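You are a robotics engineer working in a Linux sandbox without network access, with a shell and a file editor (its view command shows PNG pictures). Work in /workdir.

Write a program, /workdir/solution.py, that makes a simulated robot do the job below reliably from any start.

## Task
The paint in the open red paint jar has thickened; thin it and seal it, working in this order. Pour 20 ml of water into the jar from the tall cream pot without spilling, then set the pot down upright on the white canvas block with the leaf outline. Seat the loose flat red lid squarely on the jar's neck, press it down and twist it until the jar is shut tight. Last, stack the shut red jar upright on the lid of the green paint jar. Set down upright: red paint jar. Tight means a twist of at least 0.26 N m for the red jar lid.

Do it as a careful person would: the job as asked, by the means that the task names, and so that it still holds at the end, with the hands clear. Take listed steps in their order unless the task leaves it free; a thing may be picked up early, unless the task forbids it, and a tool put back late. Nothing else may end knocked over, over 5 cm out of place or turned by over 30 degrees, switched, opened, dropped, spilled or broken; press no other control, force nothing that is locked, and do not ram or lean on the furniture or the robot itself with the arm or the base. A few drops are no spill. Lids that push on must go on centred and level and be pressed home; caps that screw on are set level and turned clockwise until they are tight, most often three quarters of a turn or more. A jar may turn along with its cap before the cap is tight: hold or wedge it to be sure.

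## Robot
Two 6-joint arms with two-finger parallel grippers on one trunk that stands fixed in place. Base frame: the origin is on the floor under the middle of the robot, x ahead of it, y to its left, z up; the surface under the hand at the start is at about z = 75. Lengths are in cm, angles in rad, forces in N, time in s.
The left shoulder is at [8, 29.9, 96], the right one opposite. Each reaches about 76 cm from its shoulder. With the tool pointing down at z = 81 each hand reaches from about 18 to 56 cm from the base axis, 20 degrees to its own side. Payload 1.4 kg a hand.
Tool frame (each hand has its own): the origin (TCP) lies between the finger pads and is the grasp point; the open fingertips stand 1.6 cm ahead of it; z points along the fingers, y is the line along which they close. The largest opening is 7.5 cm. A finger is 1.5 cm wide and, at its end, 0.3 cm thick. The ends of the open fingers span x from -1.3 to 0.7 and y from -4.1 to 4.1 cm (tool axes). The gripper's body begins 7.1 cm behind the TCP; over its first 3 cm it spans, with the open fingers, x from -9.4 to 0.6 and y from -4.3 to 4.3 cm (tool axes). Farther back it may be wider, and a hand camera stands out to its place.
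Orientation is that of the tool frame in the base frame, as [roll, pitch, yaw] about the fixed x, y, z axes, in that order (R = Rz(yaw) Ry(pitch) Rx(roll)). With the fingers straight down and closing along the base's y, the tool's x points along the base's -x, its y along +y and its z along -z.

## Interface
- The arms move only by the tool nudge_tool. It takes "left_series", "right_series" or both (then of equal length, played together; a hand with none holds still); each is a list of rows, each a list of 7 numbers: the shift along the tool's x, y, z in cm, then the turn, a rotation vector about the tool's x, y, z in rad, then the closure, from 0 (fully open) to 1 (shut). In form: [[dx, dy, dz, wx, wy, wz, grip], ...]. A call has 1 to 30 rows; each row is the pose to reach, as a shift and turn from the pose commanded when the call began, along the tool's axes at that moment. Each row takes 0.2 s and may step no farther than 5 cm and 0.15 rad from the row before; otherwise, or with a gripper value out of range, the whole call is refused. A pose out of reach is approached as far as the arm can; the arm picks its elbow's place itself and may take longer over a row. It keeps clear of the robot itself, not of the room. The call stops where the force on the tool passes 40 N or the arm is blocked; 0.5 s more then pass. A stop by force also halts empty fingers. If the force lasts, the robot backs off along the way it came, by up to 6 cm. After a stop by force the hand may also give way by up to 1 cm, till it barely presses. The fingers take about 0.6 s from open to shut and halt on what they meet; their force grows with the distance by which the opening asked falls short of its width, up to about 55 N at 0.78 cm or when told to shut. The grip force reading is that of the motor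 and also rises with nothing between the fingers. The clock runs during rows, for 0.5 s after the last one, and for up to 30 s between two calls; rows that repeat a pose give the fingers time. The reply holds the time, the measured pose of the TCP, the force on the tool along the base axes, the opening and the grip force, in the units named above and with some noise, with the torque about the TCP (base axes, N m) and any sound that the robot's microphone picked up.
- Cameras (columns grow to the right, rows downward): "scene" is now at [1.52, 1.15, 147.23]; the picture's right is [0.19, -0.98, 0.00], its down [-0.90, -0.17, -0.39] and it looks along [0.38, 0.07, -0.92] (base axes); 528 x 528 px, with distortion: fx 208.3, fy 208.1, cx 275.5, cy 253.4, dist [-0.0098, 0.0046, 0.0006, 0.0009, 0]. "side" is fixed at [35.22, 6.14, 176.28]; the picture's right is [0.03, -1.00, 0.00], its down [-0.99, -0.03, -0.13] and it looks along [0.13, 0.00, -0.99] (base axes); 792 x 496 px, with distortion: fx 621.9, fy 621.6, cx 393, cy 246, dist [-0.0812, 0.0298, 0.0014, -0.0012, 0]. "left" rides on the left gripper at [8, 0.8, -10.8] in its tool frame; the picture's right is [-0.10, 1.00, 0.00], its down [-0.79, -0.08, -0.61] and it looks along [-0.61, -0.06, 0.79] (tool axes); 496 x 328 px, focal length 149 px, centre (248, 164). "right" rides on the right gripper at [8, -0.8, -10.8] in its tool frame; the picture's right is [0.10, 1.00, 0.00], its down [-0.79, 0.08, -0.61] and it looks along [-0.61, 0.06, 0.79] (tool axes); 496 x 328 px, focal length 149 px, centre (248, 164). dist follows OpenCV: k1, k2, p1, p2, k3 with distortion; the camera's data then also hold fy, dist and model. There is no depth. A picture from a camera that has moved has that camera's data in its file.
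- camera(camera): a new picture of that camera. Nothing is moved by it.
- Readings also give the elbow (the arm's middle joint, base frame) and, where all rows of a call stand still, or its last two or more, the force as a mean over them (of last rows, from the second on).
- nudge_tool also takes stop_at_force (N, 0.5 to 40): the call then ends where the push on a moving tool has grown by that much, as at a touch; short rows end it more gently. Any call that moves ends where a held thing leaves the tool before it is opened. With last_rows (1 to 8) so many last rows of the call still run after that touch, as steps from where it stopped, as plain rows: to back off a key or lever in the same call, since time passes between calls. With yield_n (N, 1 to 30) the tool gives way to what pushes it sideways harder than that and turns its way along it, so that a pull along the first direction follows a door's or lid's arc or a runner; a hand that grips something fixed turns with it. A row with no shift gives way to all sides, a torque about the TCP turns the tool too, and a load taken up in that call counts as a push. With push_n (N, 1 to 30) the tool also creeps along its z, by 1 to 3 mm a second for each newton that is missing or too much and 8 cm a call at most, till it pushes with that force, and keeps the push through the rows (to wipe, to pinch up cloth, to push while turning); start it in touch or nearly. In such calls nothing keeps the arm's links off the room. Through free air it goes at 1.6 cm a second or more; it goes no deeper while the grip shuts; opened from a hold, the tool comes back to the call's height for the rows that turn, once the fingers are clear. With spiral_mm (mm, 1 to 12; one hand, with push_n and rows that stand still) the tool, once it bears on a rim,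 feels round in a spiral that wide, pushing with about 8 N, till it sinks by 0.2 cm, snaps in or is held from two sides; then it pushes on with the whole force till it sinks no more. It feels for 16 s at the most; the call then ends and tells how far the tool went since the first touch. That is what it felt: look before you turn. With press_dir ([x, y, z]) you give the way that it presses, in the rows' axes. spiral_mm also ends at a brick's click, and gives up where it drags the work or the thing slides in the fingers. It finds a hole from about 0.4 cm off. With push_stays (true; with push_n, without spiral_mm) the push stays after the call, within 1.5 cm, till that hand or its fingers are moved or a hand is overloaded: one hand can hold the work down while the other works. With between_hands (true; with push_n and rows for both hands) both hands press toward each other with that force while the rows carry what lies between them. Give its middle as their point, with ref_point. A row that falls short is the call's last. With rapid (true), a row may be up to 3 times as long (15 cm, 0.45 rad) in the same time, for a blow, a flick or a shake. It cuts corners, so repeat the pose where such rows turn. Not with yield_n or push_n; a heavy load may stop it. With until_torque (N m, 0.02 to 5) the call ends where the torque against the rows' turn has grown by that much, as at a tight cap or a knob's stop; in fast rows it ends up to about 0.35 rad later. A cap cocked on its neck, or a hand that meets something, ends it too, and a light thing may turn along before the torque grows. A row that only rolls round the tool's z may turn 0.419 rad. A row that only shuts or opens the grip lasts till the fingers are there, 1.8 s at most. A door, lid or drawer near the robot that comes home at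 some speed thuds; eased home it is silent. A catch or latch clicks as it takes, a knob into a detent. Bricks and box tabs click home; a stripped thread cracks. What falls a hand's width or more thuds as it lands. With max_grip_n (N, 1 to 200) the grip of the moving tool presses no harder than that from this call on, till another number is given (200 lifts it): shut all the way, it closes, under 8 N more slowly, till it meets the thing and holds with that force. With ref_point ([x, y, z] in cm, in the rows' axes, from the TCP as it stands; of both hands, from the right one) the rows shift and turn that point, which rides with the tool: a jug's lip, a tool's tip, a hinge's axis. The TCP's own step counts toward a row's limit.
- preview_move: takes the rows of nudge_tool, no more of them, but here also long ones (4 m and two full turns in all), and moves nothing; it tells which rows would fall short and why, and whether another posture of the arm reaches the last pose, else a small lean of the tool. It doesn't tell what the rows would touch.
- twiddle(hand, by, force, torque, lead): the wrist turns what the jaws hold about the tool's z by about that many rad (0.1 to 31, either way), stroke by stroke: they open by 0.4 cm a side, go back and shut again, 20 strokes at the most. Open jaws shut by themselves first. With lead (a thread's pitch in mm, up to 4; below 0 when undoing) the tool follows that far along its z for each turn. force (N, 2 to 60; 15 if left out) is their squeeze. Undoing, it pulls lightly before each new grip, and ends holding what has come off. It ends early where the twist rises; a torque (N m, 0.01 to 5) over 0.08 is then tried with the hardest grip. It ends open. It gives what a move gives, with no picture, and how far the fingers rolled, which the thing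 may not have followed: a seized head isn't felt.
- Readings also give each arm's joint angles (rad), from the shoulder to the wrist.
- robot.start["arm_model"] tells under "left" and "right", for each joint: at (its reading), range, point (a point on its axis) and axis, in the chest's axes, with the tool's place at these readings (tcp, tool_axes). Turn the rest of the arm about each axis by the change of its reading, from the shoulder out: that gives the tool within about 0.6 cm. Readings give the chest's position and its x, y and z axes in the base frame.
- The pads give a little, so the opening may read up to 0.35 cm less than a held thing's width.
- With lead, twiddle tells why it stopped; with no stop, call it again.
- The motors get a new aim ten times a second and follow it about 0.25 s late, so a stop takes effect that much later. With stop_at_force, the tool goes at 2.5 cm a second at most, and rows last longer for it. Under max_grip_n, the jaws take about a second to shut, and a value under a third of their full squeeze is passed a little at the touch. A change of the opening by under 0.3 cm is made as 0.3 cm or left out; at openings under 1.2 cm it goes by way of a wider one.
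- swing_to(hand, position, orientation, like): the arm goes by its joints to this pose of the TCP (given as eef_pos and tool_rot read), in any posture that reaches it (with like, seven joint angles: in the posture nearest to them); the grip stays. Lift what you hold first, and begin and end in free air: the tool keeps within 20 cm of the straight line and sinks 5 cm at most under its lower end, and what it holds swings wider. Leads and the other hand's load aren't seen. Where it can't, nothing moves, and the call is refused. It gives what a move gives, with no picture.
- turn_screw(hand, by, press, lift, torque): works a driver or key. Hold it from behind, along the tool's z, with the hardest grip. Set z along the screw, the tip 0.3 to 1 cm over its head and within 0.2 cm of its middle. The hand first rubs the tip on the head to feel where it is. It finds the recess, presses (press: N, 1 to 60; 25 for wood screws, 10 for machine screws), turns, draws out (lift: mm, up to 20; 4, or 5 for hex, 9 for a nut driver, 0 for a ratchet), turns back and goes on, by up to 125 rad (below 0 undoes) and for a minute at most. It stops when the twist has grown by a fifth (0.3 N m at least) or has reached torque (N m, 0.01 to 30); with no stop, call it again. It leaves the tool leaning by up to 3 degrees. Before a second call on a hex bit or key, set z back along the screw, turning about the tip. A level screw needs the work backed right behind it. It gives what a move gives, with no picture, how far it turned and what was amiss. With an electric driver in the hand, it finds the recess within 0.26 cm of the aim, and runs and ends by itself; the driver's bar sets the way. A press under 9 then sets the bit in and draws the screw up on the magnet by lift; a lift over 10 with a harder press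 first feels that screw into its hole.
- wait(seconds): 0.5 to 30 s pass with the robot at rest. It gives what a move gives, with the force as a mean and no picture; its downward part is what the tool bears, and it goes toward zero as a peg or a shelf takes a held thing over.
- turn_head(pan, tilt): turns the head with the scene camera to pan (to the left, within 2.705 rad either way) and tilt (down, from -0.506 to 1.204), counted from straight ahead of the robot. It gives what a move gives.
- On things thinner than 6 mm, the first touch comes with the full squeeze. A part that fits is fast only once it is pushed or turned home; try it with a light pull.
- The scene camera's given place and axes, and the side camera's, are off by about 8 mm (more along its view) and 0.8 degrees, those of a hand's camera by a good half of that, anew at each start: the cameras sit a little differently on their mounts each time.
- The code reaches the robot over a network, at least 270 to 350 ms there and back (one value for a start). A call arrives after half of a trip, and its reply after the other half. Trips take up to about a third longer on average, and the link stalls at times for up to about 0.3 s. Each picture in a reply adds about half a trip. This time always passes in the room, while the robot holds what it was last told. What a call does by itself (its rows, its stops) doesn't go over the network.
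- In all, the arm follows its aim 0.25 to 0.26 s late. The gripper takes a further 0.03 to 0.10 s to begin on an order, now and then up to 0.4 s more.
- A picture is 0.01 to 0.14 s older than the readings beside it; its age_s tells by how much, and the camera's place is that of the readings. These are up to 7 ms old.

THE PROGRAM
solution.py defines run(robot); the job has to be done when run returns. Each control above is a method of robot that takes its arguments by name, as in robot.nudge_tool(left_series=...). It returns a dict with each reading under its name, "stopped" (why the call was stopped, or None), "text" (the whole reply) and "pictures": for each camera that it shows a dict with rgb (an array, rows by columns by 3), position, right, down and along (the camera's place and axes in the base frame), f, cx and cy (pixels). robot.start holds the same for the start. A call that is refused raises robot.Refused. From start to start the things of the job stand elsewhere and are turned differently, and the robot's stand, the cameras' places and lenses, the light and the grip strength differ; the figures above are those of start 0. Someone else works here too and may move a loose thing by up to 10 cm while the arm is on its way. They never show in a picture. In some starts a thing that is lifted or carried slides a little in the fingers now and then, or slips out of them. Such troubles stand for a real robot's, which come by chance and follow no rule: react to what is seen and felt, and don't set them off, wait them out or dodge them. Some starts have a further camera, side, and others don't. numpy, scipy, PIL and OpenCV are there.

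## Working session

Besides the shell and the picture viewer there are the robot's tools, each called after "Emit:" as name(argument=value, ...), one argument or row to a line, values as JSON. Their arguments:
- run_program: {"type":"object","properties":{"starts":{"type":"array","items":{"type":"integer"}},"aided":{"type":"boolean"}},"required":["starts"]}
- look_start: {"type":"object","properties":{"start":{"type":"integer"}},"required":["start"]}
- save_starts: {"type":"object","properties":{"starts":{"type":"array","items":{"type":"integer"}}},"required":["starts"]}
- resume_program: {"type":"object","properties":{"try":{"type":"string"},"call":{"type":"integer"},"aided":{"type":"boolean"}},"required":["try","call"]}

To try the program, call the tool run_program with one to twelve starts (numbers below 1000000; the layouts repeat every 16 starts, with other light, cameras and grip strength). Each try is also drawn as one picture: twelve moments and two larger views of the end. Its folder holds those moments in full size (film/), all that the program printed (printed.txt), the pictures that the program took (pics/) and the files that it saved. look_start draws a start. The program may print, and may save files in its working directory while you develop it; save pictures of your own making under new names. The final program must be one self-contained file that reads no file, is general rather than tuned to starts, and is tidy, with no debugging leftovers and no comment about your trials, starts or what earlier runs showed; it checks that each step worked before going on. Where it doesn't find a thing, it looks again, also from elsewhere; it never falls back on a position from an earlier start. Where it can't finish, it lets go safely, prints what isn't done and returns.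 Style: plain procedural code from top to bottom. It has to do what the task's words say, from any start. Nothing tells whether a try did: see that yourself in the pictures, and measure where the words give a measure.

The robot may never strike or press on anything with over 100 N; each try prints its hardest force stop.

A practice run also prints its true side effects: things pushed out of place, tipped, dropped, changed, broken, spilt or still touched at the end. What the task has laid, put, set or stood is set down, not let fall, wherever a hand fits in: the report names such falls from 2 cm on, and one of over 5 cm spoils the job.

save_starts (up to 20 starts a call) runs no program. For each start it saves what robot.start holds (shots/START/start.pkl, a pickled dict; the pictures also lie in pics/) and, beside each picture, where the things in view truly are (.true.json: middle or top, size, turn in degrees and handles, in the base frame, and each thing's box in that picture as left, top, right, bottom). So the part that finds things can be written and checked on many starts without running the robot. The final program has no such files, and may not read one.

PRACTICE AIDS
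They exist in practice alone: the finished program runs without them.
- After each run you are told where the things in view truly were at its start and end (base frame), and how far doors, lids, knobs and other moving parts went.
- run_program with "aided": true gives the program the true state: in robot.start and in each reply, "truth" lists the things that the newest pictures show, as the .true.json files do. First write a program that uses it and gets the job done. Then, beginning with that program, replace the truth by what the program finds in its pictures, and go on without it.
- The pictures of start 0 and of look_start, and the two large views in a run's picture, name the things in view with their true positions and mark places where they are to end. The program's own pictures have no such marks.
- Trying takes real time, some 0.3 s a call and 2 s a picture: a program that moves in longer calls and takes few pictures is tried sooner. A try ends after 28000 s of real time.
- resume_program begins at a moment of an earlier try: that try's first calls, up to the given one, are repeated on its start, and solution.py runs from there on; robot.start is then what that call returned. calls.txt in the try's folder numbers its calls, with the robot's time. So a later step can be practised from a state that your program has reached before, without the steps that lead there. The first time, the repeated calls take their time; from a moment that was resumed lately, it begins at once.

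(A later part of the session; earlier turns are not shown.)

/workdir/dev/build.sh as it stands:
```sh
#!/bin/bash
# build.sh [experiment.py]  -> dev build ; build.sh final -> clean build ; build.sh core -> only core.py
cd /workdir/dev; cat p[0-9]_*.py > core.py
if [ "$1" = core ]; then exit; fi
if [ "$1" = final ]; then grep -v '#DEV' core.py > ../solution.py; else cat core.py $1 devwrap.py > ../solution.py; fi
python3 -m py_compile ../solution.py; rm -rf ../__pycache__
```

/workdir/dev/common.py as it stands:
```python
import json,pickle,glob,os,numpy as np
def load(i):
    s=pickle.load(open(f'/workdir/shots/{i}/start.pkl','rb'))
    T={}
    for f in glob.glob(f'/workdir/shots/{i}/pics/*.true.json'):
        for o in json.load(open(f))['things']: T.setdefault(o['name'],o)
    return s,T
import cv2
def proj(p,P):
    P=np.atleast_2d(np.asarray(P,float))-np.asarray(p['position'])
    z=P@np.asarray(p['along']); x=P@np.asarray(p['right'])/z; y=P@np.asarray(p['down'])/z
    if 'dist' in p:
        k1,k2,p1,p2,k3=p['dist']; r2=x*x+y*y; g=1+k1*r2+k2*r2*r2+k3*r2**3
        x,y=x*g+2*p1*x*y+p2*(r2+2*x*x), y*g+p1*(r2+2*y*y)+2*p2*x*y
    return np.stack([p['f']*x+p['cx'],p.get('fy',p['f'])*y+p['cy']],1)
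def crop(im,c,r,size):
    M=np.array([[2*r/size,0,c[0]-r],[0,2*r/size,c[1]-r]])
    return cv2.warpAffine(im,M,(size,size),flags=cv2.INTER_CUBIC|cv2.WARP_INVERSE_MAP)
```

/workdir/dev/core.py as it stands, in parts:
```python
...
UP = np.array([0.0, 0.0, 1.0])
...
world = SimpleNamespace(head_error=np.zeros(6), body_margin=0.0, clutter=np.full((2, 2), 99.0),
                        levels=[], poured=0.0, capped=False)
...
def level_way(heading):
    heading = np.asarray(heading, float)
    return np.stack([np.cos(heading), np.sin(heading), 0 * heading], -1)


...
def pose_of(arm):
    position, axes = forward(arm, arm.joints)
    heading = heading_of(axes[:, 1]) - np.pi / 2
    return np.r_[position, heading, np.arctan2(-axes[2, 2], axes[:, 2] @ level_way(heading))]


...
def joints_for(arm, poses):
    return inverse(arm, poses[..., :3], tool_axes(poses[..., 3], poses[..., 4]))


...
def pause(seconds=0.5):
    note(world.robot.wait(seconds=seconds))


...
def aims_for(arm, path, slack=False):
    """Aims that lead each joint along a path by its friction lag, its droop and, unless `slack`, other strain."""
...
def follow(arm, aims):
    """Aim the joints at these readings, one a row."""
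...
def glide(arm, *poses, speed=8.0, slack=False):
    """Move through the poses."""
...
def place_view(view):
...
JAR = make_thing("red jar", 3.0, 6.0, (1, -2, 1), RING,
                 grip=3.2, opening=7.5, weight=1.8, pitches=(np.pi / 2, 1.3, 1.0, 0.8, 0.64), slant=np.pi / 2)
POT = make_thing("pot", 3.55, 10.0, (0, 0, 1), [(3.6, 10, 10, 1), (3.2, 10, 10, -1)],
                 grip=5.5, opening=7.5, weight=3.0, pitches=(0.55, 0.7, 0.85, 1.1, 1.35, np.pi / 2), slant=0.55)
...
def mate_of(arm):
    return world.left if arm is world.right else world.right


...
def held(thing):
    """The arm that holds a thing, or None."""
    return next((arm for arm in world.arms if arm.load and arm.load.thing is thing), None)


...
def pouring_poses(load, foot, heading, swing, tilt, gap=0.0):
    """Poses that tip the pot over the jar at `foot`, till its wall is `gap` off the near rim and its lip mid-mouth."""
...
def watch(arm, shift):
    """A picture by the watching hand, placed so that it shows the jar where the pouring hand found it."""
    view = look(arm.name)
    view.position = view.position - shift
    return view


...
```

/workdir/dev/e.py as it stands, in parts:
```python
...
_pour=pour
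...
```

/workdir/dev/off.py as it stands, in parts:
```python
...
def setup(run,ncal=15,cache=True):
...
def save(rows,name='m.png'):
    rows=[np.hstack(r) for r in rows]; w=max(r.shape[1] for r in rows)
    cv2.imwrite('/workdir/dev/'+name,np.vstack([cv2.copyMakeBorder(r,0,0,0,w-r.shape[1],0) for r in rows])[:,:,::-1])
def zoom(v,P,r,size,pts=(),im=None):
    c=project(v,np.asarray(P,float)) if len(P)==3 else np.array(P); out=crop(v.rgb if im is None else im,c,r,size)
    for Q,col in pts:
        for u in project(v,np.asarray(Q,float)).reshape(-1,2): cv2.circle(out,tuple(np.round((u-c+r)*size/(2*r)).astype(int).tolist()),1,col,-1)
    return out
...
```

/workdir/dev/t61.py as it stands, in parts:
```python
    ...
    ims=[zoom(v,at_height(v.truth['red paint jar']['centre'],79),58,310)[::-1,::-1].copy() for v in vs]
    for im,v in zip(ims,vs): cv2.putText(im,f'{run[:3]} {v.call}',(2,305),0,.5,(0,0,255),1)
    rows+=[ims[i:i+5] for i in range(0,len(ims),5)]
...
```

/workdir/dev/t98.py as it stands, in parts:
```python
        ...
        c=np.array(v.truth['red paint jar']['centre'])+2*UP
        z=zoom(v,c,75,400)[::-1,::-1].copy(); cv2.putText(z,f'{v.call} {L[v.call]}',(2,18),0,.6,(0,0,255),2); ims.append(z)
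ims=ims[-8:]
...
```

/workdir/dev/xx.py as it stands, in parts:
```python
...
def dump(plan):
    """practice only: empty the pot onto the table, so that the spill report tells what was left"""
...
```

Emit:
resume_program(
  try="062_start631",
  call=145,
  aided=true,
)

```text
start 631: the program ran to its end; ended at 510 s after 109 calls; force stops 0; side effects: brush pot is still touched; picture: runs/064_start631/film.png
truly, at the start (base frame, cm): brush pot middle [47.6, -19.7, 80.0], turned 22.0 degrees; red paint jar middle [43.5, 7.5, 78.0], turned 51.0 degrees; leaf canvas block middle [37.4, -36.8, 75.8], turned -58.0 degrees; green paint jar middle [58.0, -10.7, 78.0], turned -45.0 degrees; red jar lid middle [37.0, -2.7, 75.7], turned 180.0 degrees; green jar lid middle [58.0, -10.7, 80.6], turned -45.0 degrees
truly, at the end (base frame, cm): brush pot middle [41.4, -18.6, 81.7], turned 36.0 degrees; red paint jar middle [42.0, -10.4, 78.0], turned 55.0 degrees; leaf canvas block middle [37.4, -36.8, 75.8], turned -58.0 degrees; green paint jar middle [58.0, -10.7, 78.0], turned -45.0 degrees; red jar lid middle [37.0, -2.7, 75.7], turned 180.0 degrees; green jar lid middle [58.0, -10.7, 80.6], turned -45.0 degrees; juice cup middle [68.6, -21.0, 79.9], turned 180.0 degrees; yellow jar lid middle [68.0, -11.9, 80.6], turned -36.0 degrees; yellow paint jar middle [68.0, -11.9, 78.0], turned -36.0 degrees; water bottle middle [78.2, -30.6, 89.4], turned 158.0 degrees; green bottle cap middle [78.2, -30.6, 103.3], turned 158.0 degrees
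truly, parts that move: bottle side tripod leg turns from 0 (shut) to 72 (open) degrees: -0 at the start, -0 to -0 on the way, -0 at the end; camera swivel turns from -90 (shut) to 90 (open) degrees: -0 at the start, -0 to -0 on the way, -0 at the end
#148 W 3 [ 2. -4.  4.] [ 1. -1.  1.] 3 [-0.    0.04  0.02] -0.2
#151 W 6 [ 2. -3.  4.] [ 2. -3.  4.] 4 [-0.03  0.04  0.02] 0.1
#154 W 9 [ 2. -1.  3.] [1. 1. 1.] 6 [-0.04 -0.01  0.01] -0.3
#157 W 12 [0. 2. 1.] [1. 3. 0.] 7 [-0.05 -0.03 -0.01] -0.2
#160 W 15 [1. 2. 4.] [2. 0. 6.] 7 [-0.1  -0.07 -0.01] 0.4
#163 W 18 [1. 3. 4.] [1. 3. 4.] 9 [-0.13 -0.09 -0.01] 0.8
#166 W 21 [1. 4. 7.] [2. 4. 8.] 12 [-0.23 -0.16 -0.02] 0.5
#169 W 24 [0. 6. 7.] [ 2.  4. 10.] 12 [-0.27 -0.19 -0.02] 0.2
#172 W 27 [ 2.  6. 13.] [ 3.  4. 16.] 14 [-0.35 -0.24 -0.03] 0.4
#175 W 30 [ 3.  4. 16.] [ 3.  4. 16.] 14 [-0.35 -0.24 -0.04] 0.3
#178 W 33 [ 3.  3. 26.] [ 3.  3. 26.] 16 [-0.51 -0.33  0.04] 0.9
#181 W 36 [ 3.  3. 26.] [ 3.  2. 26.] 16 [-0.5  -0.32  0.03] 1.0
#184 W 39 [ 3.  2. 28.] [ 3.  2. 28.] 16 [-0.53 -0.34  0.04] 2.4
#187 W 42 [ 3.  2. 28.] [ 3.  3. 27.] 18 [-0.54 -0.34  0.04] 2.6
#190 W 45 [ 5. -1. 41.] [ 6. -2. 42.] 21 [-0.67 -0.49  0.11] 2.7
#193 W 48 [ 6. -3. 43.] [ 7. -3. 43.] 21 [-0.65 -0.52  0.1 ] 2.6
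#196 W 51 [ 6. -2. 42.] [ 5. -1. 41.] 21 [-0.66 -0.52  0.1 ] 2.7
#199 W 54 [ 6. -2. 48.] [ 6. -2. 48.] 24 [-0.74 -0.58  0.13] 2.8
#202 W 57 [ 7. -4. 49.] [ 7. -2. 48.] 24 [-0.76 -0.55  0.12] 2.6
#205 W 60 [ 5. -0. 47.] [ 7. -2. 49.] 24 [-0.79 -0.56  0.11] 2.9
#208 W 63 [ 7. -2. 58.] [ 7. -2. 59.] 28 [-0.94 -0.69  0.17] 2.5
#211 W 66 [ 7. -2. 59.] [ 6. -0. 56.] 28 [-0.93 -0.68  0.17] 1.9
#214 W 69 [ 5.  1. 56.] [ 7. -1. 58.] 28 [-0.94 -0.72  0.16] 2.1
#217 W 72 [ 6.  0. 64.] [ 6.  1. 63.] 31 [-1.06 -0.8   0.19] 2.1
#220 W 75 [ 6.  1. 63.] [ 5.  3. 62.] 31 [-1.07 -0.82  0.18] 2.4
#223 W 78 [ 7.  0. 65.] [ 7.  1. 65.] 31 [-1.1  -0.79  0.18] 2.0
#226 W 81 [ 7.  1. 68.] [ 7.  1. 68.] 32 [-1.15 -0.86  0.16] 2.1
#229 W 84 [ 7.  2. 68.] [ 9. -1. 71.] 32 [-1.16 -0.87  0.15] 2.2
#232 W 87 [ 8.  1. 70.] [10. -1. 72.] 34 [-1.19 -0.91  0.14] 2.1
#235 W 90 [ 8. -1. 73.] [ 8.  2. 71.] 34 [-1.21 -0.94  0.16] 2.4
#238 W 93 [ 6.  4. 70.] [ 8.  1. 73.] 34 [-1.25 -0.97  0.16] 2.1
#241 W 96 [ 7.  2. 73.] [ 8.  3. 73.] 34 [-1.28 -1.03  0.13] 2.3
#244 W 99 [ 8.  3. 73.] [ 6.  6. 71.] 34 [-1.3  -1.03  0.12] 2.3
#247 W 102 [ 6.  5. 81.] [ 6.  6. 81.] 37 [-1.42 -1.19  0.19] 2.4
#250 W 105 [ 8.  3. 87.] [ 8.  3. 88.] 40 [-1.52 -1.18  0.22] 2.6
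#253 W 108 [ 7.  4. 88.] [ 7.  6. 86.] 40 [-1.55 -1.18  0.21] 2.2
```

```bash
cd /workdir/dev && cat > mk97.sh <<'E'
#!/bin/bash
# mk97.sh RUN CALL : stop the pour at that call, look again, then empty the pot on the table (practice only)
cat > x97.py <<F
REPLAY=('$1',$2)
_gauge=gauge; _pour=pour
class Halt(Exception): pass
def gauge(view):
    _gauge(view)
    if len(world.robot.log)>=$2:
        p0=view.position.copy(); place_view(view); world.shift=view.position-p0
        raise Halt
def pour(plan):
    try: _pour(plan)
    except Halt: pass
    w=mate_of(plan.pourer)
    for i in range(2):
        pause(5); _gauge(watch(w,world.shift)); print('W after',f'{world.poured:.1f}')
    dump(plan); raise SystemExit
F
cat x0.py x97.py > xx.py; ./build.sh xx.py
E
chmod +x mk97.sh; ./mk97.sh 062_start633 153
```

```text
(no output)
```

Emit:
resume_program(
  try="062_start633",
  call=153,
  aided=true,
)

```text
start 633: the program ran to its end; ended at 359 s after 9 calls; force stops 0; side effects: brush pot tipped; spilled 36 ml or g; brush pot is still touched; something was spilt; picture: runs/065_start633/film.png
truly, at the start (base frame, cm): brush pot middle [33.3, -2.4, 80.0], turned 160.0 degrees; red paint jar middle [51.6, 23.0, 78.0], turned -49.0 degrees; leaf canvas block middle [37.5, -29.0, 75.8], turned -156.0 degrees; green paint jar middle [54.3, 2.0, 78.0], turned -45.0 degrees; red jar lid middle [33.3, 10.0, 75.7], turned 180.0 degrees; green jar lid middle [54.3, 2.0, 80.6], turned -45.0 degrees; yellow jar lid middle [64.3, 0.8, 80.6], turned -36.0 degrees; yellow paint jar middle [64.3, 0.8, 78.0], turned -36.0 degrees
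truly, at the end (base frame, cm): brush pot middle [44.6, -9.9, 84.4], turned -157.0 degrees; red paint jar middle [42.2, 4.0, 78.0], turned 49.0 degrees; leaf canvas block middle [37.5, -29.0, 75.8], turned -156.0 degrees; green paint jar middle [54.3, 2.0, 78.0], turned -45.0 degrees; green jar lid middle [54.3, 2.0, 80.6], turned -45.0 degrees; yellow jar lid middle [64.3, 0.8, 80.6], turned -36.0 degrees; yellow paint jar middle [64.3, 0.8, 78.0], turned -36.0 degrees; red jar lid middle [33.3, 10.0, 75.7], turned 180.0 degrees; juice cup middle [68.6, -21.0, 79.9], turned 180.0 degrees; water bottle middle [78.2, -30.6, 89.4], turned 158.0 degrees; green bottle cap middle [78.2, -30.6, 103.3], turned 158.0 degrees
#156 W after 0.2
#158 W after 0.1
```

```bash
cd /workdir/dev && ./mk97.sh 062_start633 129
```

```text
(no output)
```

Emit:
resume_program(
  try="062_start633",
  call=129,
  aided=true,
)

```text
start 633: the program ran to its end; ended at 317 s after 9 calls; force stops 0; side effects: brush pot tipped; spilled 53 ml or g; brush pot is still touched; something was spilt; picture: runs/066_start633/film.png
truly, at the start (base frame, cm): brush pot middle [33.3, -2.4, 80.0], turned 160.0 degrees; red paint jar middle [51.6, 23.0, 78.0], turned -49.0 degrees; leaf canvas block middle [37.5, -29.0, 75.8], turned -156.0 degrees; green paint jar middle [54.3, 2.0, 78.0], turned -45.0 degrees; red jar lid middle [33.3, 10.0, 75.7], turned 180.0 degrees; green jar lid middle [54.3, 2.0, 80.6], turned -45.0 degrees; yellow jar lid middle [64.3, 0.8, 80.6], turned -36.0 degrees; yellow paint jar middle [64.3, 0.8, 78.0], turned -36.0 degrees
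truly, at the end (base frame, cm): brush pot middle [44.7, -10.0, 84.5], turned -157.0 degrees; red paint jar middle [42.2, 4.0, 78.0], turned 49.0 degrees; leaf canvas block middle [37.5, -29.0, 75.8], turned -156.0 degrees; green paint jar middle [54.3, 2.0, 78.0], turned -45.0 degrees; green jar lid middle [54.3, 2.0, 80.6], turned -45.0 degrees; yellow jar lid middle [64.3, 0.8, 80.6], turned -36.0 degrees; yellow paint jar middle [64.3, 0.8, 78.0], turned -36.0 degrees; red jar lid middle [33.3, 10.0, 75.7], turned 180.0 degrees; juice cup middle [68.6, -21.0, 79.9], turned 180.0 degrees; water bottle middle [78.2, -30.6, 89.4], turned 158.0 degrees; green bottle cap middle [78.2, -30.6, 103.3], turned 158.0 degrees
#132 W after 0.3
#134 W after 0.3
```

```bash
cd /workdir/dev && cat > x98.py <<'E'
REPLAY=('062_start633',153)
_gauge=gauge; _pour=pour
class Halt(Exception): pass
def G(tag,w,ts=(2.5,4)):
    for t in ts:
        pause(t); _gauge(watch(w,world.shift)); print('W',tag,f'{world.poured:.1f}',world.robot.truth['red paint jar']['centre'],world.robot.truth['brush pot']['tilt'])
def gauge(view):
    _gauge(view)
    if len(world.robot.log)>=153:
        p0=view.position.copy(); place_view(view); world.shift=view.position-p0
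        arm=held(POT); w=mate_of(arm); plan=world.plan; path=(JAR.foot,plan.heading,plan.swing)
        G('wait',w,(30,30))
        P=lambda t,g: pouring_poses(arm.load,*path,t,g)
        glide(arm,P(1.3,0.35),P(1.2,0.3),speed=4,slack=True); G('back',w)
        glide(arm,P(1.2,1.0),speed=4,slack=True); glide(arm,P(1.2,-0.1),speed=10,slack=True); G('tap',w)
        side=np.r_[level_way(plan.heading+np.pi/2),0,0]
        glide(arm,P(1.2,-0.3)+0.4*side,P(1.2,-0.3)-0.4*side,P(1.2,-0.3),speed=4,slack=True); G('rub',w)
        fw=np.r_[level_way(plan.heading),0,0]
        glide(arm,P(1.2,-0.3)+0.4*fw,P(1.2,-0.3),speed=4,slack=True); G('push',w)
        raise SystemExit
def pour(plan):
    world.plan=plan; _pour(plan)
E
cat x0.py x98.py > xx.py; ./build.sh xx.py
```

```text
(no output)
```

Emit:
resume_program(
  try="062_start633",
  call=153,
  aided=true,
)

```text
start 633: the program ran to its end; ended at 430 s after 26 calls; force stops 0; side effects: brush pot is still touched; picture: runs/067_start633/film.png
truly, at the start (base frame, cm): brush pot middle [33.3, -2.4, 80.0], turned 160.0 degrees; red paint jar middle [51.6, 23.0, 78.0], turned -49.0 degrees; leaf canvas block middle [37.5, -29.0, 75.8], turned -156.0 degrees; green paint jar middle [54.3, 2.0, 78.0], turned -45.0 degrees; red jar lid middle [33.3, 10.0, 75.7], turned 180.0 degrees; green jar lid middle [54.3, 2.0, 80.6], turned -45.0 degrees; yellow jar lid middle [64.3, 0.8, 80.6], turned -36.0 degrees; yellow paint jar middle [64.3, 0.8, 78.0], turned -36.0 degrees
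truly, at the end (base frame, cm): brush pot middle [43.3, -3.6, 81.5], turned 176.0 degrees; red paint jar middle [42.0, 4.1, 78.0], turned 49.0 degrees; leaf canvas block middle [37.5, -29.0, 75.8], turned -156.0 degrees; green paint jar middle [54.3, 2.0, 78.0], turned -45.0 degrees; red jar lid middle [33.3, 10.0, 75.7], turned 180.0 degrees; green jar lid middle [54.3, 2.0, 80.6], turned -45.0 degrees; yellow jar lid middle [64.3, 0.8, 80.6], turned -36.0 degrees; yellow paint jar middle [64.3, 0.8, 78.0], turned -36.0 degrees; juice cup middle [68.6, -21.0, 79.9], turned 180.0 degrees; water bottle middle [78.2, -30.6, 89.4], turned 158.0 degrees
#155 W wait 17.7 [42.1, 4.0, 78.0] 78
#157 W wait 17.4 [42.1, 4.1, 78.0] 78
#160 W back 17.5 [42.1, 4.1, 78.0] 69
#162 W back 17.4 [42.1, 4.1, 78.0] 69
#166 W tap 17.4 [42.1, 4.1, 78.0] 69
#168 W tap 17.7 [42.1, 4.1, 78.0] 69
#171 W rub 17.5 [42.1, 4.1, 78.0] 69
#173 W rub 17.5 [42.1, 4.1, 78.0] 69
#176 W push 17.8 [42.1, 4.1, 78.0] 69
#178 W push 17.8 [42.1, 4.1, 78.0] 69
```

```bash
cd /workdir/dev && cat > mk99.sh <<'E'
#!/bin/bash
cat > x99.py <<F
REPLAY=('$1',$2)
_gauge=gauge; _pour=pour
def gauge(view):
    _gauge(view)
    if len(world.robot.log)>=$2:
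        p0=view.position.copy(); place_view(view); world.shift=view.position-p0
        arm=held(POT); w=mate_of(arm); plan=world.plan; path=(JAR.foot,plan.heading,plan.swing)
        t0=world.robot.log[-2]['reply']['time_s']; o=[f'{world.poured:.1f} |']
        if $3: glide(arm,pouring_poses(arm.load,*path,pose_of(arm)[4]-arm.load.pitch-0.1,0.35),speed=4,slack=True)
        for i in range(${4:-14}):
            pause(${5:-2.2}); t=world.robot.log[-1]['reply']['time_s']-t0; _gauge(watch(w,world.shift)); o.append(f'{t:.0f}s:{world.poured:.1f}')
        print('W',*o)
        arm.load=None; raise SystemExit
def pour(plan):
    world.plan=plan; _pour(plan)
F
cat x0.py x99.py > xx.py; ./build.sh xx.py
E
chmod +x mk99.sh; ./mk99.sh 062_start633 153 0
```

```text
(no output)
```

Emit:
resume_program(
  try="062_start633",
  call=153,
)

```text
start 633: the program ran to its end; ended at 370 s after 28 calls; force stops 0; side effects: brush pot tipped; brush pot is still touched; picture: runs/068_start633/film.png
truly, at the start (base frame, cm): brush pot middle [33.3, -2.4, 80.0], turned 160.0 degrees; red paint jar middle [51.6, 23.0, 78.0], turned -49.0 degrees; leaf canvas block middle [37.5, -29.0, 75.8], turned -156.0 degrees; green paint jar middle [54.3, 2.0, 78.0], turned -45.0 degrees; red jar lid middle [33.3, 10.0, 75.7], turned 180.0 degrees; green jar lid middle [54.3, 2.0, 80.6], turned -45.0 degrees; yellow jar lid middle [64.3, 0.8, 80.6], turned -36.0 degrees; yellow paint jar middle [64.3, 0.8, 78.0], turned -36.0 degrees
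truly, at the end (base frame, cm): brush pot middle [45.2, -0.4, 83.9], turned -150.0 degrees; red paint jar middle [42.1, 4.1, 78.0], turned 49.0 degrees; leaf canvas block middle [37.5, -29.0, 75.8], turned -156.0 degrees; green paint jar middle [54.3, 2.0, 78.0], turned -45.0 degrees; green jar lid middle [54.3, 2.0, 80.6], turned -45.0 degrees; red jar lid middle [33.3, 10.0, 75.7], turned 180.0 degrees; yellow jar lid middle [64.3, 0.8, 80.6], turned -36.0 degrees; yellow paint jar middle [64.3, 0.8, 78.0], turned -36.0 degrees; juice cup middle [68.6, -21.0, 79.9], turned 180.0 degrees; water bottle middle [78.2, -30.6, 89.4], turned 158.0 degrees
#181 W 0.2 | 24s:-0.1 27s:-0.1 31s:31.8 34s:17.1 38s:17.1 41s:17.1 45s:17.1 48s:17.5 52s:17.7 55s:17.7 59s:17.7 62s:17.7 66s:17.7 69s:17.6
```

```bash
cd /workdir/dev && ./mk99.sh 062_start633 153 1
```

```text
(no output)
```

Emit:
resume_program(
  try="062_start633",
  call=153,
)

```text
start 633: the program ran to its end; ended at 372 s after 29 calls; force stops 0; side effects: brush pot tipped; brush pot is still touched; picture: runs/069_start633/film.png
truly, at the start (base frame, cm): brush pot middle [33.3, -2.4, 80.0], turned 160.0 degrees; red paint jar middle [51.6, 23.0, 78.0], turned -49.0 degrees; leaf canvas block middle [37.5, -29.0, 75.8], turned -156.0 degrees; green paint jar middle [54.3, 2.0, 78.0], turned -45.0 degrees; red jar lid middle [33.3, 10.0, 75.7], turned 180.0 degrees; green jar lid middle [54.3, 2.0, 80.6], turned -45.0 degrees; yellow jar lid middle [64.3, 0.8, 80.6], turned -36.0 degrees; yellow paint jar middle [64.3, 0.8, 78.0], turned -36.0 degrees
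truly, at the end (base frame, cm): brush pot middle [45.3, -0.6, 83.6], turned -152.0 degrees; red paint jar middle [42.2, 4.0, 78.0], turned 49.0 degrees; leaf canvas block middle [37.5, -29.0, 75.8], turned -156.0 degrees; green paint jar middle [54.3, 2.0, 78.0], turned -45.0 degrees; green jar lid middle [54.3, 2.0, 80.6], turned -45.0 degrees; red jar lid middle [33.3, 10.0, 75.7], turned 180.0 degrees; yellow jar lid middle [64.3, 0.8, 80.6], turned -36.0 degrees; yellow paint jar middle [64.3, 0.8, 78.0], turned -36.0 degrees; juice cup middle [68.6, -21.0, 79.9], turned 180.0 degrees; water bottle middle [78.2, -30.6, 89.4], turned 158.0 degrees
#182 W 0.2 | 26s:-0.1 29s:-0.1 33s:0.1 36s:-0.1 40s:-0.0 43s:0.0 47s:-0.1 50s:-0.1 54s:0.0 57s:-0.1 61s:-0.1 64s:-0.1 68s:-0.0 71s:-0.1
```

```bash
cd /workdir/dev && cat > x98.py <<'E'
REPLAY=('062_start633',153)
_gauge=gauge; _pour=pour
def G(tag,w,ts=(1,4)):
    for t in ts:
        pause(t); _gauge(watch(w,world.shift)); print('W',tag,f'{world.poured:.1f}',world.robot.truth['red paint jar']['centre'],world.robot.truth['red paint jar']['tilt'],world.robot.truth['brush pot']['tilt'])
def gauge(view):
    _gauge(view)
    if len(world.robot.log)>=153:
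        p0=view.position.copy(); place_view(view); world.shift=view.position-p0
        arm=held(POT); w=mate_of(arm); plan=world.plan; path=(JAR.foot,plan.heading,plan.swing)
        P=lambda t,g: pouring_poses(arm.load,*path,t,g)
        glide(arm,P(1.3,0.35),P(1.2,0.3),speed=4,slack=True); G('back',w,(3,))
        glide(arm,P(1.2,1.0),speed=4,slack=True); glide(arm,P(1.2,-0.1),speed=10,slack=True); G('tap',w)
        side=np.r_[level_way(plan.heading+np.pi/2),0,0]
        glide(arm,P(1.2,-0.3)+0.4*side,P(1.2,-0.3)-0.4*side,P(1.2,-0.3),speed=4,slack=True); G('rub',w)
        fw=np.r_[level_way(plan.heading),0,0]
        glide(arm,P(1.2,-0.3)+0.4*fw,P(1.2,-0.3),speed=4,slack=True); G('push',w)
        glide(arm,P(1.2,-0.3)+1.0*fw,P(1.2,-0.3),speed=8,slack=True); G('push2',w)
        arm.load=None; raise SystemExit
def pour(plan):
    world.plan=plan; _pour(plan)
E
cat x0.py x98.py > xx.py; ./build.sh xx.py
```

```text
(no output)
```

Emit:
resume_program(
  try="062_start633",
  call=153,
  aided=true,
)

```text
start 633: the program ran to its end; ended at 366 s after 24 calls; force stops 0; side effects: brush pot tipped; brush pot is still touched; picture: runs/070_start633/film.png
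truly, at the start (base frame, cm): brush pot middle [33.3, -2.4, 80.0], turned 160.0 degrees; red paint jar middle [51.6, 23.0, 78.0], turned -49.0 degrees; leaf canvas block middle [37.5, -29.0, 75.8], turned -156.0 degrees; green paint jar middle [54.3, 2.0, 78.0], turned -45.0 degrees; red jar lid middle [33.3, 10.0, 75.7], turned 180.0 degrees; green jar lid middle [54.3, 2.0, 80.6], turned -45.0 degrees; yellow jar lid middle [64.3, 0.8, 80.6], turned -36.0 degrees; yellow paint jar middle [64.3, 0.8, 78.0], turned -36.0 degrees
truly, at the end (base frame, cm): brush pot middle [45.4, -0.5, 83.4], turned -153.0 degrees; red paint jar middle [42.1, 4.3, 78.0], turned 50.0 degrees; leaf canvas block middle [37.5, -29.0, 75.8], turned -156.0 degrees; green paint jar middle [54.3, 2.0, 78.0], turned -45.0 degrees; green jar lid middle [54.3, 2.0, 80.6], turned -45.0 degrees; red jar lid middle [33.3, 10.0, 75.7], turned 180.0 degrees; yellow jar lid middle [64.3, 0.8, 80.6], turned -36.0 degrees; yellow paint jar middle [64.3, 0.8, 78.0], turned -36.0 degrees; juice cup middle [68.6, -21.0, 79.9], turned 180.0 degrees; water bottle middle [78.2, -30.6, 89.4], turned 158.0 degrees
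#156 W back 0.1 [42.2, 4.0, 78.0] 0 69
#160 W tap -0.2 [42.2, 4.1, 78.0] 0 68
#162 W tap -0.1 [42.2, 4.1, 78.0] 0 68
#165 W rub -0.2 [42.2, 4.1, 78.0] 0 68
#167 W rub -0.2 [42.2, 4.1, 78.0] 0 68
#170 W push -0.2 [42.2, 4.1, 78.0] 0 69
#172 W push 0.3 [42.2, 4.1, 78.0] 0 69
#175 W push2 0.1 [42.1, 4.3, 78.0] 0 69
#177 W push2 0.1 [42.1, 4.3, 78.0] 0 69
```

```bash
cd /workdir/dev && ./build.sh core && cat > t101.py <<'E'
from off import *
import sys,re
run=sys.argv[1]; D,V,T=setup(run); calls=list(map(int,sys.argv[2].split(',')))
W=[v for v in V if v.call in calls]
c=np.array(W[0].truth['red paint jar']['centre'])+1.5*UP
Z=[zoom(v,c,62,520)[::-1,::-1].copy() for v in W]
Df=[np.clip(128+4*(z.astype(float)-Z[0]),0,255).astype(np.uint8) for z in Z]
for z,v in zip(Z,W): cv2.putText(z,f'{v.call}',(2,18),0,.6,(0,0,255),2)
save([Z,Df])
E
python3 t101.py 062_start633 141,147,153
```

```text
(no output)
```

View /workdir/dev/m.png

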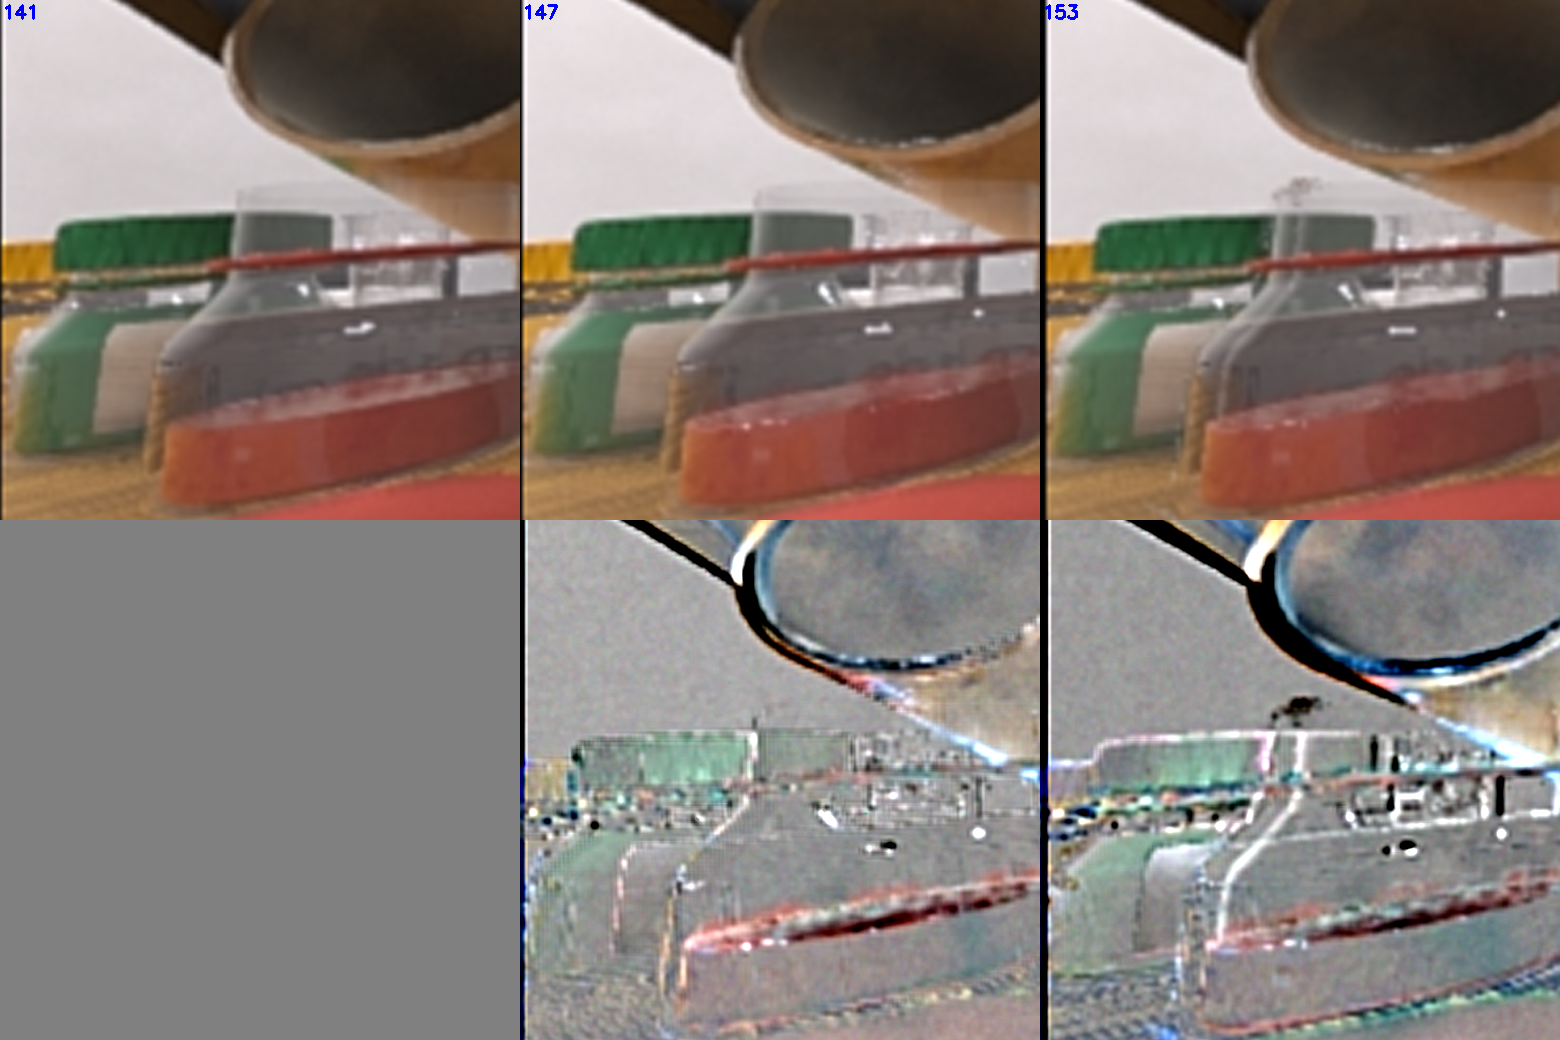

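```bash
cd /workdir/dev && cat > t102.py <<'E'
from off import *
import sys,re
rows=[]
for run,calls in (('069_start633',[156,158,160,170,180]),('068_start633',[157,159,161,163,181])):
    D,V,T=setup(run)
    W=[v for v in V if v.call in calls]
    c=np.array([42.1,4.1,77.3])
    Z=[zoom(v,c,58,310)[::-1,::-1].copy() for v in W]
    for z,v in zip(Z,W): cv2.putText(z,f'{run[:3]} {v.call}',(2,18),0,.6,(0,0,255),2)
    rows.append(Z)
save(rows)
E
cp cache/062_start633.pkl cache/069_start633.pkl; cp cache/062_start633.pkl cache/068_start633.pkl; python3 t102.py
```

```text
(no output)
```

View /workdir/dev/m.png

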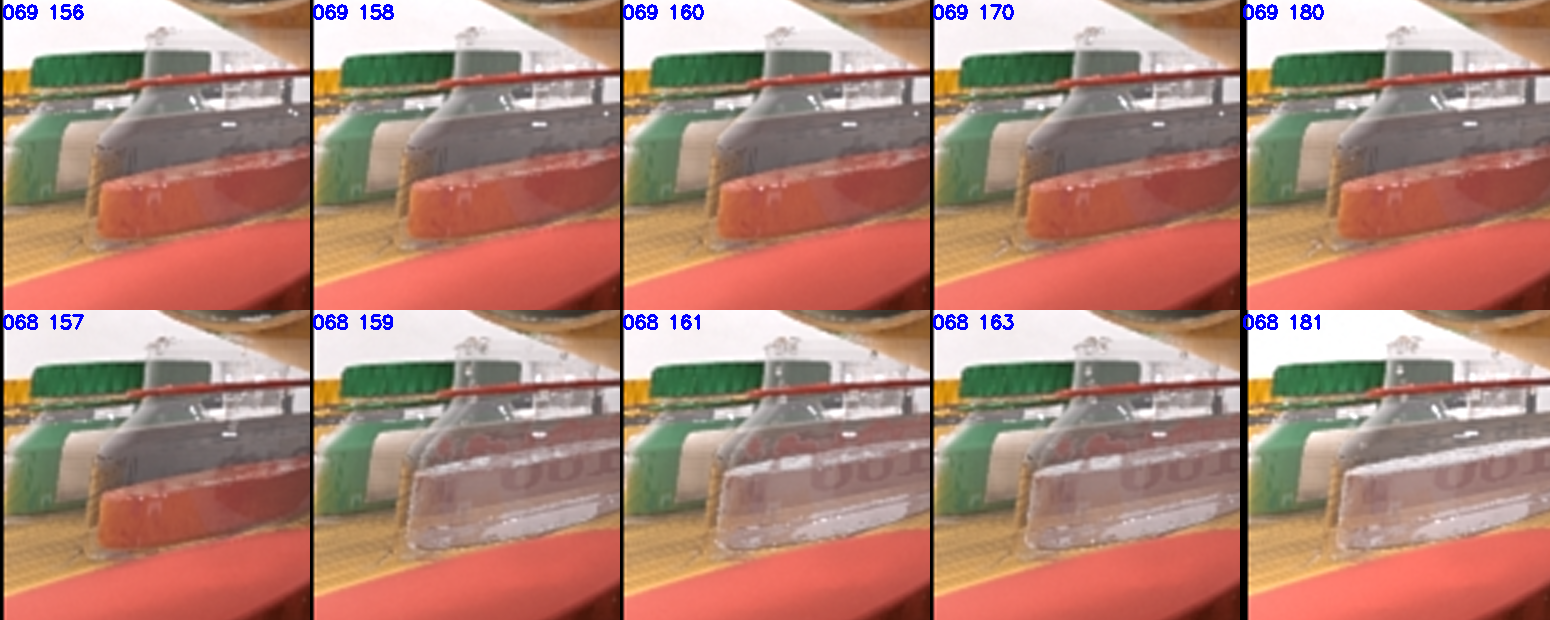

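```bash
cd /workdir/dev && cat > rawdump.py <<'E'
import numpy as np
from scipy.spatial.transform import Rotation as Ro
def run(robot):
    r=robot.wait(seconds=0.5)
    s='left' if r['left_gripper_width']>3 else 'right'; o='right' if s=='left' else 'left'
    R=Ro.from_euler('xyz',r[s+'_tool_rot']).as_matrix(); g=1-(7.1-.75)/7.5
    away=np.sign((np.array(r[s+'_eef_pos'])-r[o+'_eef_pos'])@R[:,1])
    def go(shift,t,n):
        R=Ro.from_euler('xyz',robot.wait(seconds=0.5)[s+'_tool_rot']).as_matrix()
        q=robot.nudge_tool(**{s+'_series':[[*(np.array(shift)@R*k/n),0,t*k/n,0,g] for k in range(1,n+1)]})
        if q['stopped'] or 'out of reach' in q['text']: print(q['text'][:200])
    fw=np.cross(R[:,1],(0,0,1))
    go((0,0,2.5),-0.3,5); go(-7*fw+(0,0,1),0,8); go((0,0,0),0.85,12); robot.wait(seconds=6)
E
cp rawdump.py ../solution.py
```

```text
(no output)
```

Emit:
resume_program(
  try="063_start725",
  call=117,
)

```text
start 725: the program ran to its end; ended at 284 s after 8 calls; force stops 0; side effects: brush pot tipped; spilled 49 ml or g; brush pot is still touched; something was spilt; picture: runs/071_start725/film.png
truly, at the start (base frame, cm): brush pot middle [43.2, -9.7, 80.0], turned 160.0 degrees; red paint jar middle [46.5, 13.8, 78.0], turned -79.0 degrees; leaf canvas block middle [49.4, -25.4, 75.8], turned -2.0 degrees; green paint jar middle [67.8, -3.0, 78.0], turned -45.0 degrees; red jar lid middle [46.8, 5.0, 75.7], turned 180.0 degrees
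truly, at the end (base frame, cm): brush pot middle [47.5, -5.6, 87.4], turned -141.0 degrees; red paint jar middle [38.0, 4.1, 78.0], turned 85.0 degrees; leaf canvas block middle [49.4, -25.4, 75.8], turned -2.0 degrees; green paint jar middle [67.8, -3.0, 78.0], turned -45.0 degrees; red jar lid middle [46.8, 5.0, 75.7], turned 180.0 degrees; green jar lid middle [67.8, -3.0, 80.6], turned -45.0 degrees; juice cup middle [68.6, -26.0, 79.9], turned 180.0 degrees; yellow jar lid middle [77.8, -4.2, 80.6], turned -36.0 degrees; yellow paint jar middle [77.8, -4.2, 78.0], turned -36.0 degrees; water bottle middle [78.2, -35.6, 89.4], turned 158.0 degrees
```

Emit:
resume_program(
  try="063_start725",
  call=172,
)

```text
start 725: the program ran to its end; ended at 375 s after 8 calls; force stops 0; side effects: brush pot tipped; spilled 31 ml or g; brush pot is still touched; something was spilt; picture: runs/072_start725/film.png
truly, at the start (base frame, cm): brush pot middle [43.2, -9.7, 80.0], turned 160.0 degrees; red paint jar middle [46.5, 13.8, 78.0], turned -79.0 degrees; leaf canvas block middle [49.4, -25.4, 75.8], turned -2.0 degrees; green paint jar middle [67.8, -3.0, 78.0], turned -45.0 degrees; red jar lid middle [46.8, 5.0, 75.7], turned 180.0 degrees
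truly, at the end (base frame, cm): brush pot middle [46.7, -5.0, 87.4], turned -150.0 degrees; red paint jar middle [38.0, 4.2, 78.0], turned 85.0 degrees; leaf canvas block middle [49.4, -25.4, 75.8], turned -2.0 degrees; green paint jar middle [67.8, -3.0, 78.0], turned -45.0 degrees; red jar lid middle [46.8, 5.0, 75.7], turned 180.0 degrees; green jar lid middle [67.8, -3.0, 80.6], turned -45.0 degrees; juice cup middle [68.6, -26.0, 79.9], turned 180.0 degrees; yellow jar lid middle [77.8, -4.2, 80.6], turned -36.0 degrees; yellow paint jar middle [77.8, -4.2, 78.0], turned -36.0 degrees; water bottle middle [78.2, -35.6, 89.4], turned 158.0 degrees
```

Emit:
resume_program(
  try="063_start725",
  call=177,
)

```text
start 725: the program ran to its end; ended at 386 s after 8 calls; force stops 0; side effects: brush pot tipped; spilled 24 ml or g; brush pot is still touched; something was spilt; picture: runs/073_start725/film.png
truly, at the start (base frame, cm): brush pot middle [43.2, -9.7, 80.0], turned 160.0 degrees; red paint jar middle [46.5, 13.8, 78.0], turned -79.0 degrees; leaf canvas block middle [49.4, -25.4, 75.8], turned -2.0 degrees; green paint jar middle [67.8, -3.0, 78.0], turned -45.0 degrees; red jar lid middle [46.8, 5.0, 75.7], turned 180.0 degrees
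truly, at the end (base frame, cm): brush pot middle [46.9, -4.9, 87.4], turned -154.0 degrees; red paint jar middle [38.0, 4.2, 78.0], turned 85.0 degrees; leaf canvas block middle [49.4, -25.4, 75.8], turned -2.0 degrees; green paint jar middle [67.8, -3.0, 78.0], turned -45.0 degrees; red jar lid middle [46.8, 5.0, 75.7], turned 180.0 degrees; green jar lid middle [67.8, -3.0, 80.6], turned -45.0 degrees; juice cup middle [68.6, -26.0, 79.9], turned 180.0 degrees; yellow jar lid middle [77.8, -4.2, 80.6], turned -36.0 degrees; yellow paint jar middle [77.8, -4.2, 78.0], turned -36.0 degrees; water bottle middle [78.2, -35.6, 89.4], turned 158.0 degrees
```

```bash
cd /workdir/dev && cat > mk100.sh <<'E'
#!/bin/bash
# mk100.sh RUN CALL HOLD BACK STEP COUNT
cat > x100.py <<F
REPLAY=('$1',$2)
_gauge=gauge; _pour=pour; _rest=rest_on_rim
def rest_on_rim(arm,plan):
    world.gap=_rest(arm,plan)-0.05; return world.gap+0.05
def gauge(view):
    _gauge(view)
    if len(world.robot.log)>=$2:
        p0=view.position.copy(); place_view(view); world.shift=view.position-p0
        arm=held(POT); w=mate_of(arm); plan=world.plan; path=(JAR.foot,plan.heading,plan.swing)
        t=pose_of(arm)[4]-arm.load.pitch; o=[f'{t:.3f}:{world.poured:.1f} |']
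        for i in range($6):
            t+=$5; ts=t-$4*np.array([.5]+[0]*$3+[.5,1,1])
            follow(arm,aims_for(arm,joints_for(arm,pouring_poses(arm.load,*path,ts,world.gap))[0],slack=True))
            pause(5); _gauge(watch(w,world.shift)); o.append(f'{world.poured:.1f}')
            print('tilt',f'{t:.3f}',pose_of(arm)-pouring_poses(arm.load,*path,ts[-1],world.gap),world.robot.truth['brush pot']['foot_top_z'],world.robot.truth['red paint jar']['centre'])
            if world.poured>30: break
        print('W',*o,f'{t:.3f}')
        arm.load=None; raise SystemExit
def pour(plan):
    world.plan=plan; _pour(plan)
F
cat x0.py x100.py > xx.py; ./build.sh xx.py
E
chmod +x mk100.sh; ./mk100.sh 062_start631 145 4 0.05 0.005 32
```

```text
(no output)
```

Emit:
resume_program(
  try="062_start631",
  call=145,
  aided=true,
)

```text
start 631: the program ran to its end; ended at 595 s after 96 calls; force stops 0; side effects: brush pot tipped; brush pot is still touched; picture: runs/074_start631/film.png
truly, at the start (base frame, cm): brush pot middle [47.6, -19.7, 80.0], turned 22.0 degrees; red paint jar middle [43.5, 7.5, 78.0], turned 51.0 degrees; leaf canvas block middle [37.4, -36.8, 75.8], turned -58.0 degrees; green paint jar middle [58.0, -10.7, 78.0], turned -45.0 degrees; red jar lid middle [37.0, -2.7, 75.7], turned 180.0 degrees; green jar lid middle [58.0, -10.7, 80.6], turned -45.0 degrees
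truly, at the end (base frame, cm): brush pot middle [43.8, -15.9, 83.4], turned 34.0 degrees; red paint jar middle [41.9, -10.0, 78.0], turned 54.0 degrees; leaf canvas block middle [37.4, -36.8, 75.8], turned -58.0 degrees; green paint jar middle [58.0, -10.7, 78.0], turned -45.0 degrees; red jar lid middle [37.0, -2.7, 75.7], turned 180.0 degrees; green jar lid middle [58.0, -10.7, 80.6], turned -45.0 degrees; yellow jar lid middle [68.0, -11.9, 80.6], turned -36.0 degrees; yellow paint jar middle [68.0, -11.9, 78.0], turned -36.0 degrees; juice cup middle [68.6, -21.0, 79.9], turned 180.0 degrees; water bottle middle [78.2, -30.6, 89.4], turned 158.0 degrees; green bottle cap middle [78.2, -30.6, 103.3], turned 158.0 degrees
#241 W 1.314:-0.3 | -0.6 -0.3 -0.2 0.4 0.1 0.3 2.0 1.9 3.1 3.1 3.7 3.8 4.3 5.3 6.1 7.1 7.7 9.2 10.0 11.2 12.5 13.4 15.3 17.2 18.5 19.3 19.1 19.0 19.2 19.2 19.3 19.7 1.474
```

```bash
cd /workdir/dev && ./mk100.sh 062_start633 141 4 0.05 0.005 32
```

```text
(no output)
```

Emit:
resume_program(
  try="062_start633",
  call=141,
  aided=true,
)

```text
start 633: the program ran to its end; ended at 589 s after 96 calls; force stops 0; side effects: brush pot tipped; brush pot is still touched; picture: runs/075_start633/film.png
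truly, at the start (base frame, cm): brush pot middle [33.3, -2.4, 80.0], turned 160.0 degrees; red paint jar middle [51.6, 23.0, 78.0], turned -49.0 degrees; leaf canvas block middle [37.5, -29.0, 75.8], turned -156.0 degrees; green paint jar middle [54.3, 2.0, 78.0], turned -45.0 degrees; red jar lid middle [33.3, 10.0, 75.7], turned 180.0 degrees; green jar lid middle [54.3, 2.0, 80.6], turned -45.0 degrees; yellow jar lid middle [64.3, 0.8, 80.6], turned -36.0 degrees; yellow paint jar middle [64.3, 0.8, 78.0], turned -36.0 degrees
truly, at the end (base frame, cm): brush pot middle [44.9, -0.2, 84.0], turned -150.0 degrees; red paint jar middle [42.0, 4.2, 78.0], turned 48.0 degrees; leaf canvas block middle [37.5, -29.0, 75.8], turned -156.0 degrees; green paint jar middle [54.3, 2.0, 78.0], turned -45.0 degrees; green jar lid middle [54.3, 2.0, 80.6], turned -45.0 degrees; red jar lid middle [33.3, 10.0, 75.7], turned 180.0 degrees; yellow jar lid middle [64.3, 0.8, 80.6], turned -36.0 degrees; yellow paint jar middle [64.3, 0.8, 78.0], turned -36.0 degrees; juice cup middle [68.6, -21.0, 79.9], turned 180.0 degrees
#237 W 1.278:-0.4 | -0.3 -0.4 -0.1 -0.1 0.5 0.7 1.9 2.5 3.1 3.9 6.4 7.1 7.9 9.5 10.6 11.4 13.3 15.1 16.0 16.5 16.6 18.1 18.1 19.8 20.8 21.2 22.3 23.8 24.1 25.4 26.9 28.0 1.438
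```

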